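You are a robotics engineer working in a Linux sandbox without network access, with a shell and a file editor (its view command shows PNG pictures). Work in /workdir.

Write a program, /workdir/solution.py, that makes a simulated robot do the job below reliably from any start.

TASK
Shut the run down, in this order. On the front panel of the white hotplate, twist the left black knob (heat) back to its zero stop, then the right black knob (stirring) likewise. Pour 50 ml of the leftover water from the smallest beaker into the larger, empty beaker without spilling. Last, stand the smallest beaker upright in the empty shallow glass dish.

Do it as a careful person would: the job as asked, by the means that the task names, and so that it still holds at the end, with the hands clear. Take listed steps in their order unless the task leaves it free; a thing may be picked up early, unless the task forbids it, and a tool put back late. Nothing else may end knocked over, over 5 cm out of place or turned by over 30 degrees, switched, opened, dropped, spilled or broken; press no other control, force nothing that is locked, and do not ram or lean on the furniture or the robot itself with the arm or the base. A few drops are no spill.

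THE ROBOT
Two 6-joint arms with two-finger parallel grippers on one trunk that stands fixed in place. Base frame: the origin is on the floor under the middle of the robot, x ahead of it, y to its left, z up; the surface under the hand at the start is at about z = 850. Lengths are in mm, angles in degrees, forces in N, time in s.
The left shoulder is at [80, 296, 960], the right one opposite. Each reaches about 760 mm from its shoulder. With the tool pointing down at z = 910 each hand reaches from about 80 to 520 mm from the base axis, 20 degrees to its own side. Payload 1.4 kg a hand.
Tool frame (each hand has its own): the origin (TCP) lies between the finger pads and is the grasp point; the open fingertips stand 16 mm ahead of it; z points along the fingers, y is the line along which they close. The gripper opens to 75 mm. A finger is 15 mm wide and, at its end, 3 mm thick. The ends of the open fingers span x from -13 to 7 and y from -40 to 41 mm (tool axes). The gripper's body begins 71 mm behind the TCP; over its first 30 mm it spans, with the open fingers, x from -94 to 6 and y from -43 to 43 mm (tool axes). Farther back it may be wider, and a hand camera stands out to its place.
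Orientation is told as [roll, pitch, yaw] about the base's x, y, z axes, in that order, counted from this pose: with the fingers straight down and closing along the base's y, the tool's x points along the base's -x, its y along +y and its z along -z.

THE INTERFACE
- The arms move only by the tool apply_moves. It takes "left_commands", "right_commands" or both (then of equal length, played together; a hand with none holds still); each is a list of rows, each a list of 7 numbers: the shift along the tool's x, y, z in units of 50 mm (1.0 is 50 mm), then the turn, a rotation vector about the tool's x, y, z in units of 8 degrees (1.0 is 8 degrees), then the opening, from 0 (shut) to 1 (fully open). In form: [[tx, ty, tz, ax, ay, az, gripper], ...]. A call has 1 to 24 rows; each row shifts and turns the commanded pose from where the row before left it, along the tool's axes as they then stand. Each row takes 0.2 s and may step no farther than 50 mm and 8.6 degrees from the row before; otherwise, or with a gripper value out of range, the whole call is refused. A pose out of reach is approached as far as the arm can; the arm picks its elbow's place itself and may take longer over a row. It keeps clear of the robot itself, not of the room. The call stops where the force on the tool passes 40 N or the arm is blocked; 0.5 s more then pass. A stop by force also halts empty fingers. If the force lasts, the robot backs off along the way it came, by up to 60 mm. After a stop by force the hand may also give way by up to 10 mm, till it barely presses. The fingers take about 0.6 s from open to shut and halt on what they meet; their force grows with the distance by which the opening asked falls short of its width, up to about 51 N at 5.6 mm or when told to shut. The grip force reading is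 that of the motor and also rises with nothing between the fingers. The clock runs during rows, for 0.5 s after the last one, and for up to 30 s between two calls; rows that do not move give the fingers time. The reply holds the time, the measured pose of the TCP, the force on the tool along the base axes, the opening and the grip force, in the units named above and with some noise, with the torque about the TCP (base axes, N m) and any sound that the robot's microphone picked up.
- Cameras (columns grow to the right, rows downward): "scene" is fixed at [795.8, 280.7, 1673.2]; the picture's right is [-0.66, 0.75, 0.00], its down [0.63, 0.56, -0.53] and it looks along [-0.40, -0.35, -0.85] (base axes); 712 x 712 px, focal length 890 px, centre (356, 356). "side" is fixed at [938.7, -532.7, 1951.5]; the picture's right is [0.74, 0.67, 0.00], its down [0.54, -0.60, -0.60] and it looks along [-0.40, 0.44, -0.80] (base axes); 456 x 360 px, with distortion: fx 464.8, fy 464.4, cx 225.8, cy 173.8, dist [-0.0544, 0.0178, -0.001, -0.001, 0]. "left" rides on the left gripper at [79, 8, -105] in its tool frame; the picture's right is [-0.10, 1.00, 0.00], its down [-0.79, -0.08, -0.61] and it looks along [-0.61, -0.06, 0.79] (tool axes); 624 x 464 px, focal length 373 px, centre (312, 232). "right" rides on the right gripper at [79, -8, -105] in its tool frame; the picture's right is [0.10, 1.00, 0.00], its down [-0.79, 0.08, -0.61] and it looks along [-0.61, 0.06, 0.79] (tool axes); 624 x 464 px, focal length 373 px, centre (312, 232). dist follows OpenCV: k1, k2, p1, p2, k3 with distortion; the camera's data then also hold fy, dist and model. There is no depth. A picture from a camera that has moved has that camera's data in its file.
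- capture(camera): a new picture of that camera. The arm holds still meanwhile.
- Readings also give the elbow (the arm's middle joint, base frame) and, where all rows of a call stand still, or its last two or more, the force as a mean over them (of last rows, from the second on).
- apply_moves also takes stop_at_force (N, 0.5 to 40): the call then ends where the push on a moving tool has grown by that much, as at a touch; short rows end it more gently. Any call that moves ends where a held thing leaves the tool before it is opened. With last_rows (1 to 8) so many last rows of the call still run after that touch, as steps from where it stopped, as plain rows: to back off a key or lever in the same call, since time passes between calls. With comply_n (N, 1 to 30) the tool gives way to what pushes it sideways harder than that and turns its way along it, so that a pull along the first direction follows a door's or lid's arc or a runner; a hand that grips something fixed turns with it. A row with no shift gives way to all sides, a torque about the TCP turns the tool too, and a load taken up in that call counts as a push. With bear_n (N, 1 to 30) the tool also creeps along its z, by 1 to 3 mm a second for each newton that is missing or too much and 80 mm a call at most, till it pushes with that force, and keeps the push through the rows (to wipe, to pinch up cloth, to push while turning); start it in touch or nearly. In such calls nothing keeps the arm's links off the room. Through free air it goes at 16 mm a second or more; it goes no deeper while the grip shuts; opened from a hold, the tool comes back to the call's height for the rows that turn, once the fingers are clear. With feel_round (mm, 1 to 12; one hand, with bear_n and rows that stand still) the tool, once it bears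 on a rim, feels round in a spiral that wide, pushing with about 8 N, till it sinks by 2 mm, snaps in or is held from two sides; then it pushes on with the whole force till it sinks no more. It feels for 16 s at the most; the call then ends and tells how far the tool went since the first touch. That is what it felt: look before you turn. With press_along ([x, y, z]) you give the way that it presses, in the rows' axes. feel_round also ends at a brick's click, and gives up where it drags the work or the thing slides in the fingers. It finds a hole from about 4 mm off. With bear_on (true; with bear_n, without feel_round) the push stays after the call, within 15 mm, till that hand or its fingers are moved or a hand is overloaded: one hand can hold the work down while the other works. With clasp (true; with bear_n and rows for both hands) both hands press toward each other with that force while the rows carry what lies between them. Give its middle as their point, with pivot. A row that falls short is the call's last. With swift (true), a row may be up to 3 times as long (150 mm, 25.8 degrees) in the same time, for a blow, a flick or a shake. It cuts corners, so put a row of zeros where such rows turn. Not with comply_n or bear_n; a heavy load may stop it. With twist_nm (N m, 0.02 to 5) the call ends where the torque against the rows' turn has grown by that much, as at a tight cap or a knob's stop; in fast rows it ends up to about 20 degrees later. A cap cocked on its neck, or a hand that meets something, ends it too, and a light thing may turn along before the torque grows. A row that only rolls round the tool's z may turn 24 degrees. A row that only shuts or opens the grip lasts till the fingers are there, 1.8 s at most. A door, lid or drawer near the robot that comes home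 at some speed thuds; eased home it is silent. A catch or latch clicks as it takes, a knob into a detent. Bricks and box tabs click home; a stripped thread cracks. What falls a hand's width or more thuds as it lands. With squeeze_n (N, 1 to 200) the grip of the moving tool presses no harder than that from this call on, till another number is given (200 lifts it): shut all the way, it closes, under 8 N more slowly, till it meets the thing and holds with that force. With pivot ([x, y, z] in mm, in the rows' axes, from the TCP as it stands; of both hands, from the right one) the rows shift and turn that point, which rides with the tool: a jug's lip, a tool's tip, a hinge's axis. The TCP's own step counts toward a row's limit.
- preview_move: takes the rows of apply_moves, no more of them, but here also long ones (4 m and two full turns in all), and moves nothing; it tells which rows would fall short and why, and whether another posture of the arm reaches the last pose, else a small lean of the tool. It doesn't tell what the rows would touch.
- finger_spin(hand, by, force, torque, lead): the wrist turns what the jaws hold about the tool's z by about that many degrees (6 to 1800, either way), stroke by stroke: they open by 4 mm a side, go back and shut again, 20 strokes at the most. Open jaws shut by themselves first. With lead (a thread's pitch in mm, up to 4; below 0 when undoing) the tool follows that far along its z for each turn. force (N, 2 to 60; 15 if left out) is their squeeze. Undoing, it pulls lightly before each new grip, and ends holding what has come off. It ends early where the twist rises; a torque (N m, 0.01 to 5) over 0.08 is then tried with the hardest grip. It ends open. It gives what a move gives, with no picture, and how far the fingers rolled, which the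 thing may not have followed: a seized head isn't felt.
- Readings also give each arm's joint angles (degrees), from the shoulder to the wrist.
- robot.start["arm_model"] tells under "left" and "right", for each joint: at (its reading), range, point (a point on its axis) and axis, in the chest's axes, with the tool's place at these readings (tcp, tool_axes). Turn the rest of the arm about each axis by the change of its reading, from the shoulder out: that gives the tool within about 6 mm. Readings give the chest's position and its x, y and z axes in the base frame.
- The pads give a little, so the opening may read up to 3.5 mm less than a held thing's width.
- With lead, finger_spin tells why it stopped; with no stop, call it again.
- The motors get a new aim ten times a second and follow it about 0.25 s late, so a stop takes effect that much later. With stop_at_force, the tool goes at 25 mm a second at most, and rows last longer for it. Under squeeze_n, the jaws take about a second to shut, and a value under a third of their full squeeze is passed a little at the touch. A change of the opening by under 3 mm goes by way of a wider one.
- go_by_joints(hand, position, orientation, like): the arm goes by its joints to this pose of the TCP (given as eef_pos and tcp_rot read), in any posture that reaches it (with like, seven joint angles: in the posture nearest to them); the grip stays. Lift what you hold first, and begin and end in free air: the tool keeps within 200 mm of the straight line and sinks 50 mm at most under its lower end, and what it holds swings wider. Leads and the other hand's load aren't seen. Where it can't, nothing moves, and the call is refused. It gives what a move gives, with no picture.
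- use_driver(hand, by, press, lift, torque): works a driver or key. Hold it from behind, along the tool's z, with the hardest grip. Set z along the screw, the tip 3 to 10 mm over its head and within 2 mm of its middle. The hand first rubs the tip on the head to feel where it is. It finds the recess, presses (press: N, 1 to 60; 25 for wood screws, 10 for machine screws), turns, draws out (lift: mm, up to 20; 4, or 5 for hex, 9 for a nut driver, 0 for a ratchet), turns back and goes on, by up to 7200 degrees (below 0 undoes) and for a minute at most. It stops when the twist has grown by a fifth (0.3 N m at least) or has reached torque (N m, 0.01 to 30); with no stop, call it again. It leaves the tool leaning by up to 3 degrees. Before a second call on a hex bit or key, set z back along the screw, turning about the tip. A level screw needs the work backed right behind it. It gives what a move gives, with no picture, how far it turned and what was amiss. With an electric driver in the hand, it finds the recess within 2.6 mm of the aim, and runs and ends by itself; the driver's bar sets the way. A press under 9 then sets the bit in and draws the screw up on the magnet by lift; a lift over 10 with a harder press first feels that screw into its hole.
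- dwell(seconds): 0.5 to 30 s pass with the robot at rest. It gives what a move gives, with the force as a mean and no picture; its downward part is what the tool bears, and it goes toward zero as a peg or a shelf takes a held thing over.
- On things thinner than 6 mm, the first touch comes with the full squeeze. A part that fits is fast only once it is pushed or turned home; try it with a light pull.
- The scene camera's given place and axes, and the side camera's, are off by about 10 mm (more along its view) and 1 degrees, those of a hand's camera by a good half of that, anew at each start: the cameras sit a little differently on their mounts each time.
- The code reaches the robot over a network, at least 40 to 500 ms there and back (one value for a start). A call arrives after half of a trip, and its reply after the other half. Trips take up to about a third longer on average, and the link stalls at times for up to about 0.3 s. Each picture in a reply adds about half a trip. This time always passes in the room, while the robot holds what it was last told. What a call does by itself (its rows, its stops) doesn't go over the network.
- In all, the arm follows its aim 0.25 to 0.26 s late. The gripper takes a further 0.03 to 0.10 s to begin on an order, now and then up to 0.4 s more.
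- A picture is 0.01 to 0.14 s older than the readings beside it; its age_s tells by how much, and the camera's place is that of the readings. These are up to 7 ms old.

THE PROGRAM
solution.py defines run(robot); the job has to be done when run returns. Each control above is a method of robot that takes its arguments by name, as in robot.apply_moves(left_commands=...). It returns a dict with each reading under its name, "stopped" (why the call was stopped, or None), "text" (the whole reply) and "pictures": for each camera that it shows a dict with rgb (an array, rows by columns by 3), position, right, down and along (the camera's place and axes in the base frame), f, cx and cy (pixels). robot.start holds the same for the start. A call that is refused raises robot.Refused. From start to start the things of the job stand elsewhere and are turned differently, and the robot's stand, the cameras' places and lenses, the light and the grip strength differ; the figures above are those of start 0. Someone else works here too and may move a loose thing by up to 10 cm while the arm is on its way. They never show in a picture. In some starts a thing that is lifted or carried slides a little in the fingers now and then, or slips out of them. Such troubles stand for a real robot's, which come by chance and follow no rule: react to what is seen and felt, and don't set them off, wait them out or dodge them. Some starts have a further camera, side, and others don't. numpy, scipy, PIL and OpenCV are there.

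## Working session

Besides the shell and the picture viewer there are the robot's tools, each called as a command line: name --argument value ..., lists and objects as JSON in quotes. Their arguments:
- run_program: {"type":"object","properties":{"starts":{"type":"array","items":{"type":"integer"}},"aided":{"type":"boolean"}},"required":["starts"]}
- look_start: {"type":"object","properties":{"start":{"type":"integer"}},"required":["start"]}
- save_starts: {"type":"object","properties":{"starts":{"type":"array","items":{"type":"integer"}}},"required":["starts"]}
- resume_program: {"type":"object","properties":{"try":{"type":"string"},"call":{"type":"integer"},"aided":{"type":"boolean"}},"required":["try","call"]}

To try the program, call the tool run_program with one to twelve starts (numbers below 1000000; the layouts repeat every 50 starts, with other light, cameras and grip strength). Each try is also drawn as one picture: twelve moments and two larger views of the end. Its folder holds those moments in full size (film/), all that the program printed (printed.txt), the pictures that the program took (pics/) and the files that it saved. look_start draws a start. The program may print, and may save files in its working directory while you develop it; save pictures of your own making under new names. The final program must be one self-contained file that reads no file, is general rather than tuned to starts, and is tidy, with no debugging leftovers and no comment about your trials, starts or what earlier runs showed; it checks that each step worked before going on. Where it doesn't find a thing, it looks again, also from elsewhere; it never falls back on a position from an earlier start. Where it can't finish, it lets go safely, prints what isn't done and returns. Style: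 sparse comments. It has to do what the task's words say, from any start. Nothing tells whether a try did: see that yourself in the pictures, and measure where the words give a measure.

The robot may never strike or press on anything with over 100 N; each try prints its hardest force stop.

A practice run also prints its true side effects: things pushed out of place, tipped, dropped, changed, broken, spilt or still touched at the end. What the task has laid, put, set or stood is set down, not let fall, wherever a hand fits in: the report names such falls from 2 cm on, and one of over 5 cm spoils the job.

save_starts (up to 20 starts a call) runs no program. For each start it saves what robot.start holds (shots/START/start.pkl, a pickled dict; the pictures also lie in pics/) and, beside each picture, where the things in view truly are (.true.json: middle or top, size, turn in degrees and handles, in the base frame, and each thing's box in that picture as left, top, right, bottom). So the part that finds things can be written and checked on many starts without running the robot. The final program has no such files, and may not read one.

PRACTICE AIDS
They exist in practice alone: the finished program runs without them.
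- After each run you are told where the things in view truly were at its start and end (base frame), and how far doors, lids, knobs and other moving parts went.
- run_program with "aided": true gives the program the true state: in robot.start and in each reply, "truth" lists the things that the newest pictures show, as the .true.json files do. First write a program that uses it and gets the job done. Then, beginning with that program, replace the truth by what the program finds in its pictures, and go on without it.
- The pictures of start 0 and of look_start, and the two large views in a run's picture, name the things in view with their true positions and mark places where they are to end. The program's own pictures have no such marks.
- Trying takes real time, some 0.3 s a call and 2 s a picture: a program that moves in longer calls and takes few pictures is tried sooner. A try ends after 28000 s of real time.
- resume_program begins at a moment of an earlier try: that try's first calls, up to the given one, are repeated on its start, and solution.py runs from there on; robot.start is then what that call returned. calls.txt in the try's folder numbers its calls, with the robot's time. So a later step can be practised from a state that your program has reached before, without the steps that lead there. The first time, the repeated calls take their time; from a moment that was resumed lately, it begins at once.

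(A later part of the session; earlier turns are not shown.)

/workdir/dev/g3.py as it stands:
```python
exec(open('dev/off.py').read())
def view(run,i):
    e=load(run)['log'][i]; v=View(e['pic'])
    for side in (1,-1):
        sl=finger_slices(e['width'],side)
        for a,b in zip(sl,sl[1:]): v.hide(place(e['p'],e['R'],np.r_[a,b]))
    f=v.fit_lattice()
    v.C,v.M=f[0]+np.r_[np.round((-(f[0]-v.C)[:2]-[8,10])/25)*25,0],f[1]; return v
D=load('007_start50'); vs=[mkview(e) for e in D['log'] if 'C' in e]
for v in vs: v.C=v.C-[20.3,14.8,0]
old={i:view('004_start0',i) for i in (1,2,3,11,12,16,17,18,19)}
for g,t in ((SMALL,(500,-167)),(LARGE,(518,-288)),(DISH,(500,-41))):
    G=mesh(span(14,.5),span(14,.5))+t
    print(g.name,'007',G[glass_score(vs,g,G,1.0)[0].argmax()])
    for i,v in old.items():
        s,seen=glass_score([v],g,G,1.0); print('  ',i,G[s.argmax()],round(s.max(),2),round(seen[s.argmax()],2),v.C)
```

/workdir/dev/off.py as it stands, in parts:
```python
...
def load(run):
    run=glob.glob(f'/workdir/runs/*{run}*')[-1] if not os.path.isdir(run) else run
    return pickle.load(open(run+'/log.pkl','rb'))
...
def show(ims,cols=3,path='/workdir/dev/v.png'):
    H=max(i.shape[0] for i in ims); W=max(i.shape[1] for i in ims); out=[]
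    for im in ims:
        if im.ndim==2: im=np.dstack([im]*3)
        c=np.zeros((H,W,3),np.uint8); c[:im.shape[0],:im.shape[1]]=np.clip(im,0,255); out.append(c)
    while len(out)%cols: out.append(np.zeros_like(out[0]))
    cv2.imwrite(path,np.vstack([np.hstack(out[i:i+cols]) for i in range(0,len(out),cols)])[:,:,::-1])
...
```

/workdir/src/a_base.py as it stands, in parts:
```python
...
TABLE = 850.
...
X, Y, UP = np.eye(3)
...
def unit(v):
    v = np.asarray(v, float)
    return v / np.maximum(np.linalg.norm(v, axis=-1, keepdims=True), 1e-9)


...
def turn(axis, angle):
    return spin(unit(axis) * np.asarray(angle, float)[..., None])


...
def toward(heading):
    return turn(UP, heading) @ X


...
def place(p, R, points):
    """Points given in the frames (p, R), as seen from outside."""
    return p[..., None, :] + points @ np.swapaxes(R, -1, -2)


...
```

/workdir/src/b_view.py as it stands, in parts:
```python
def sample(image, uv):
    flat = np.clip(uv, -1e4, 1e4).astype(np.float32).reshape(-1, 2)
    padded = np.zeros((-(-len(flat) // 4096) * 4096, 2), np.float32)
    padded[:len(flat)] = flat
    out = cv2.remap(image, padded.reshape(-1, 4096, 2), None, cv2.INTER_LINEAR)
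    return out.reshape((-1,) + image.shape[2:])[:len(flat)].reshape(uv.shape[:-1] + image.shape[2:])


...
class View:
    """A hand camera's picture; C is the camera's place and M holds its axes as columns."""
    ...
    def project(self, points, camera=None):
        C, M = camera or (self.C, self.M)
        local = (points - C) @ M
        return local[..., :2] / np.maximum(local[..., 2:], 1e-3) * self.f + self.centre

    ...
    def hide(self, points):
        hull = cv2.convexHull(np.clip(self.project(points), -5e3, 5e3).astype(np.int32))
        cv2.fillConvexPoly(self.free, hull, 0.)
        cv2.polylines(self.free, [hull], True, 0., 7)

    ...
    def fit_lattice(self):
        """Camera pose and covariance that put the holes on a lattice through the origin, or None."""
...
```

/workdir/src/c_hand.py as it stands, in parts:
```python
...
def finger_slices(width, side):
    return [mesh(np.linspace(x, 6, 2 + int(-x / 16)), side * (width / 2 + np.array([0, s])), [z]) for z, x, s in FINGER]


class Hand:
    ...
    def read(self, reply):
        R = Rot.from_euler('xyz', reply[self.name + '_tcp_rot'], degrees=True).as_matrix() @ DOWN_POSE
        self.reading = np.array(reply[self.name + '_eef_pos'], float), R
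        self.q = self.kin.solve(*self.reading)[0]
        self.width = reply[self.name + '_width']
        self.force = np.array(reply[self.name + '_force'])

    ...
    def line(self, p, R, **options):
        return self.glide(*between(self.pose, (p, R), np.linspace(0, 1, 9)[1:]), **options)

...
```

```bash
cd /workdir; python - <<'E'
s=open('src/b_view.py').read()
s=s.replace("np.zeros((-(-len(flat) // 4096) * 4096, 2), np.float32)","np.zeros(((len(flat) // 4096 + 1) * 4096, 2), np.float32)")
open('src/b_view.py','w').write(s)
E
cat >> dev/g3.py <<'E'
def rect(v,c,R,H,k):
    f=unit((c-v.C)*[1,1,0]); s=np.cross(f,UP)
    a,z=np.meshgrid(np.arange(-R,R,1/k),np.arange(H,-12,-1/k))
    im=sample(v.rgb,v.project(c+s*a[...,None]+UP*z[...,None])); im=(255*(im/255.)**(1/1.5)).astype(np.uint8).copy()
    for x in range(-int(R)//5*5,int(R),5): cv2.line(im,(int((x+R)*k),0),(int((x+R)*k),12 if x%10 else 25),(255,0,0))
    for zz in range(0,H,5): cv2.line(im,(0,int((H-zz)*k)),(12 if zz%10 else 25,int((H-zz)*k)),(255,0,0))
    return im,f,s
def drawring(im,v,c,f,s,R,H,k,r,z,col):
    P=c+toward(np.arange(0,360,7.5))*r+UP*z; d=P-v.C; P=v.C+d*(((c-v.C)@f)/(d@f))[:,None]
    for p in P-c: cv2.circle(im,(int((p@s+R)*k*16),int((H-p[2])*k*16)),14,col,-1,cv2.LINE_AA,4)
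ims=[]
for i in (17,18,19):
    v=old[i]; c=np.array([498.3,-167.5,TABLE]); im,f,s=rect(v,c,38,82,8)
    for r,z in ((27.3,70),(24.5,1.5),(23.5,45)): drawring(im,v,c,f,s,38,82,8,r,z,(0,255,0))
    ims.append(im)
for i in (31,32):
    v=view('005_start0',i); c=np.array([517.3,-288.3,TABLE]); im,f,s=rect(v,c,50,110,6)
    for r,z in ((36.5,95),(33.5,1.5),(32.5,17)): drawring(im,v,c,f,s,50,110,6,r,z,(0,255,0))
    ims.append(im)
v=view('005_start0',29); c=np.array([500,-163,TABLE]); im,f,s=rect(v,c,38,82,8)
for r,z in ((27.3,70),(24.5,1.5),(23.5,17)): drawring(im,v,c,f,s,38,82,8,r,z,(0,255,0))
ims.append(im)
show(ims)
E
python dev/g3.py | tail -20
```

```text
larger beaker 007 [ 517.5 -289.5]
   1 [ 517.5 -289. ] 0.48 1.0 [ 304.5 -317.  1072.7]
   2 [ 519.  -293.5] 0.37 0.47 [ 322.9  204.8 1130. ]
   3 [ 517.5 -290.5] 0.44 1.0 [ 339.3  145.4 1136.4]
   11 [ 517. -289.] 0.49 0.95 [ 326.3 -263.3 1115.5]
   12 [ 511. -285.] 0.24 0.17 [ 343.6 -185.6 1123.2]
   16 [ 512.  -288.5] 0.3 0.54 [ 292.3 -233.1 1039.5]
   17 [ 522. -290.] 0.36 0.47 [ 312.5 -228.5  945.3]
   18 [ 524. -290.] 0.27 0.48 [ 326.  -225.1  907.2]
   19 [ 504. -302.] 0.0 0.0 [ 375.5 -209.8  900.5]
dish 007 [499. -41.]
   1 [499.5 -42.5] 0.45 0.59 [ 304.5 -317.  1072.7]
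   2 [498.  -40.5] 0.46 0.78 [ 322.9  204.8 1130. ]
   3 [499.  -39.5] 0.49 1.0 [ 339.3  145.4 1136.4]
   11 [500.5 -42. ] 0.44 1.0 [ 326.3 -263.3 1115.5]
   12 [498. -42.] 0.44 1.0 [ 343.6 -185.6 1123.2]
   16 [498.5 -41.5] 0.44 1.0 [ 292.3 -233.1 1039.5]
   17 [500. -42.] 0.5 1.0 [ 312.5 -228.5  945.3]
   18 [501. -41.] 0.54 1.0 [ 326.  -225.1  907.2]
   19 [502.5 -41. ] 0.55 0.74 [ 375.5 -209.8  900.5]
```

View /workdir/dev/v.png

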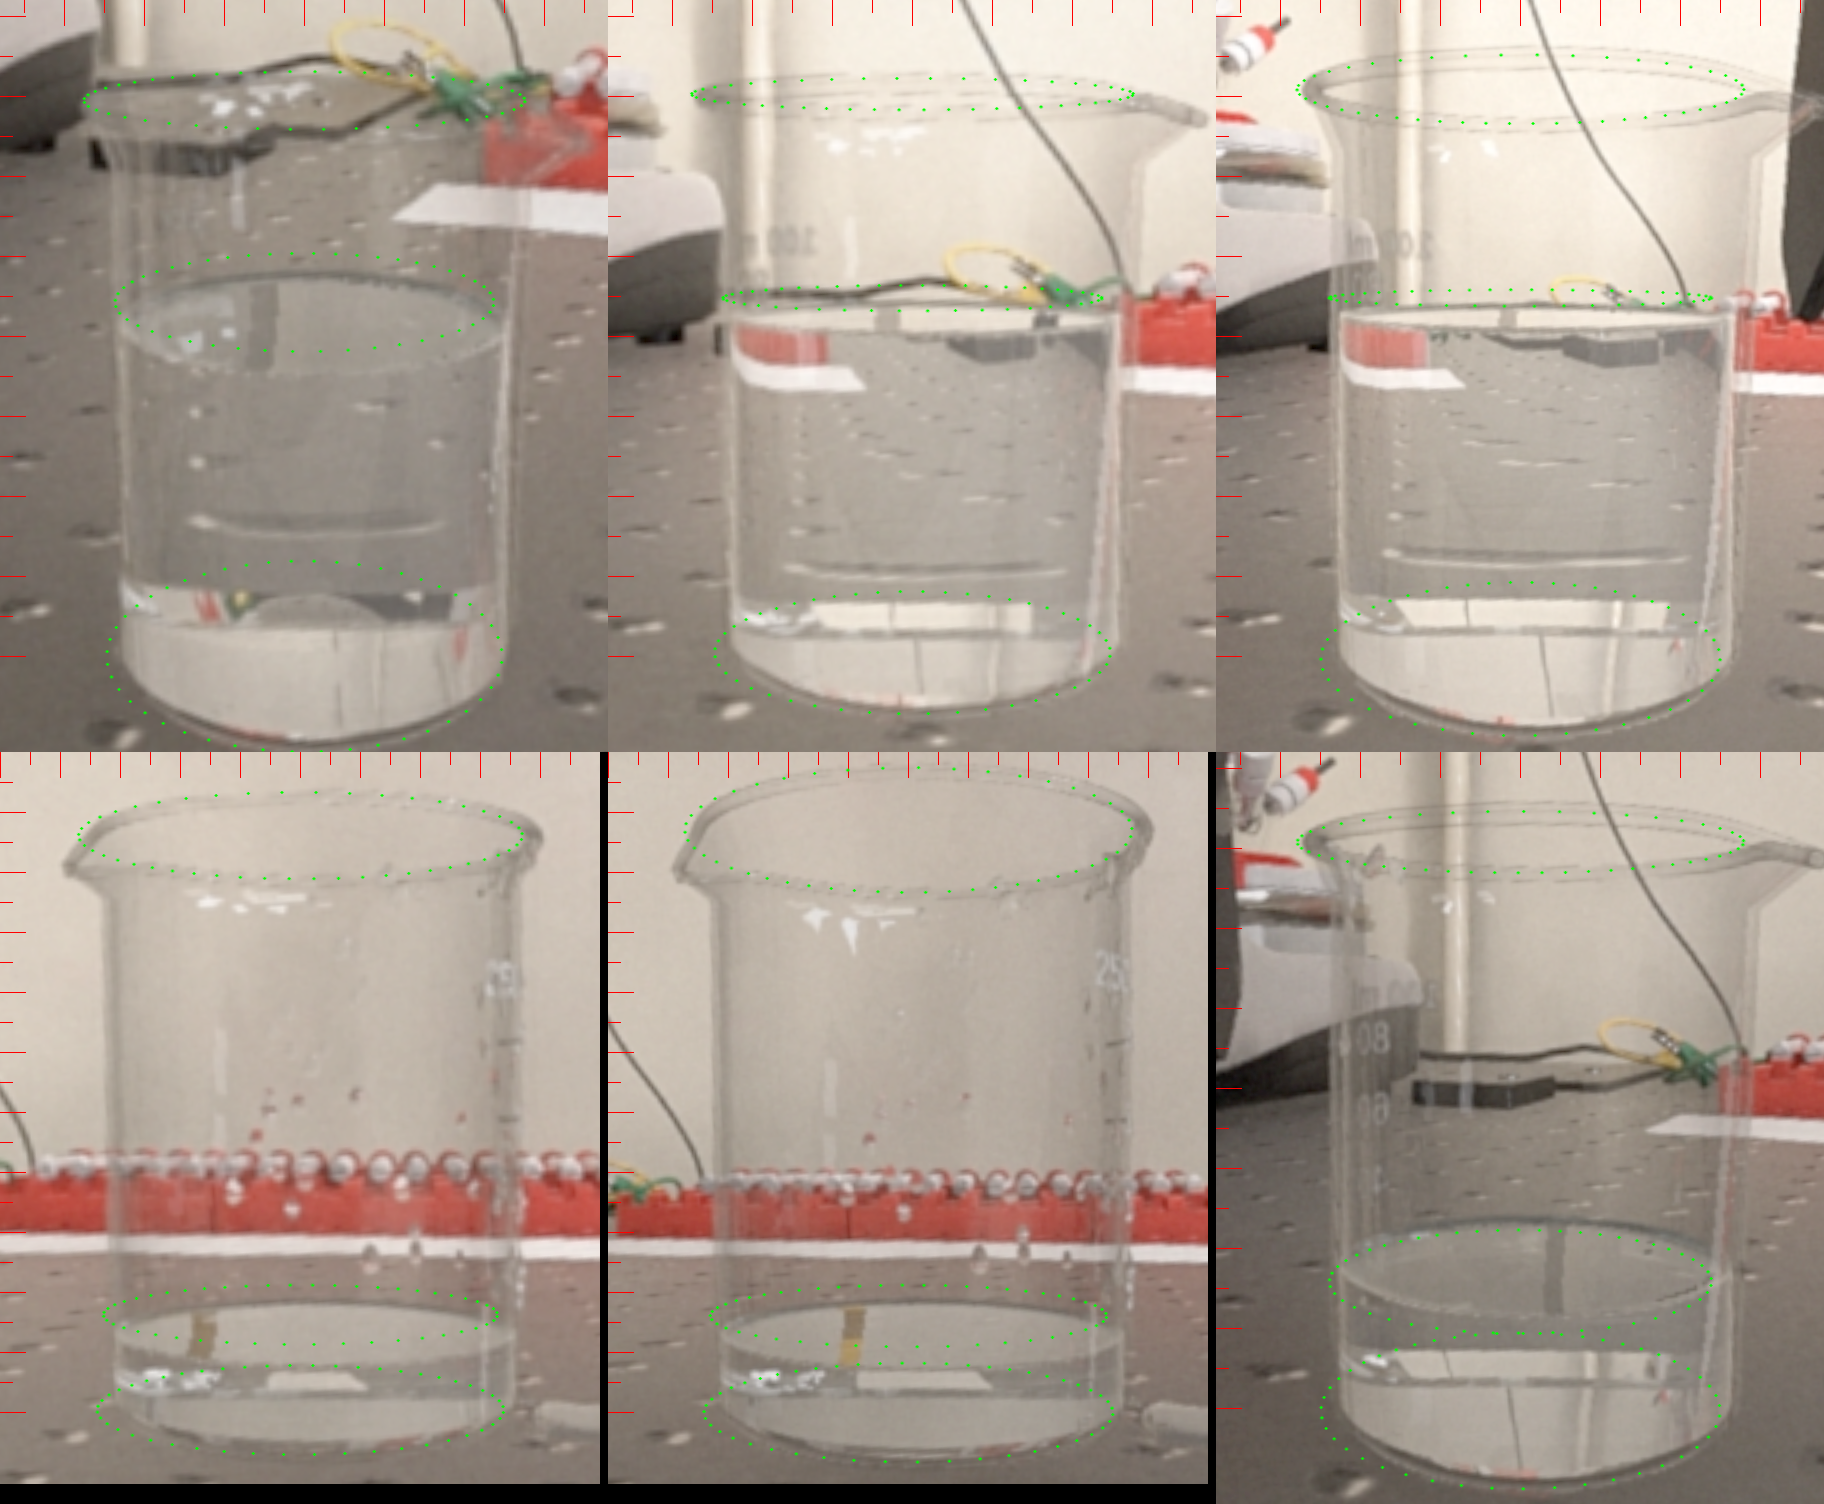

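```bash
cd /workdir; cat > dev/p1.py <<'E'
exec(open('dev/off.py').read())
def view(run,i):
    e=load(run)['log'][i]; v=View(e['pic'])
    for side in (1,-1):
        sl=finger_slices(e['width'],side)
        for a,b in zip(sl,sl[1:]): v.hide(place(e['p'],e['R'],np.r_[a,b]))
    f=v.fit_lattice(); print(v.lattice_score)
    v.C,v.M=f[0]+np.r_[np.round((-(f[0]-v.C)[:2]-[8,10])/25)*25,0],f[1]; return v
o=np.array([669-11.5,115-12.8,915]); A=turn(Y,-35); ims=[]; k=5
for i,h in ((2,0),(4,0),(6,0),(2,16),(4,16),(6,16)):
    v=view('004_start0',i)
    a,b=np.meshgrid(np.arange(-60,60,1/k),np.arange(50,-35,-1/k))
    im=sample(v.rgb,v.project(o+np.stack([b,-a,0*a+h],-1)@A.T)); im=(255*(im/255.)**(1/1.5)).astype(np.uint8).copy()
    px=lambda u,w:(int((u+60)*k),int((50-w)*k))
    if h==0: cv2.rectangle(im,px(-46.5,37),px(46.5,-18),(0,255,0))
    for u in(-23,23): cv2.circle(im,px(u,0),11*k,(0,255,0)); cv2.circle(im,px(u,0),2,(0,255,0))
    ims.append(im)
show(ims)
E
python dev/p1.py
```

```text
190.01059534413105
117.82662944953418
85.29011533871693
190.01059534413105
117.82662944953418
85.29011533871693
```

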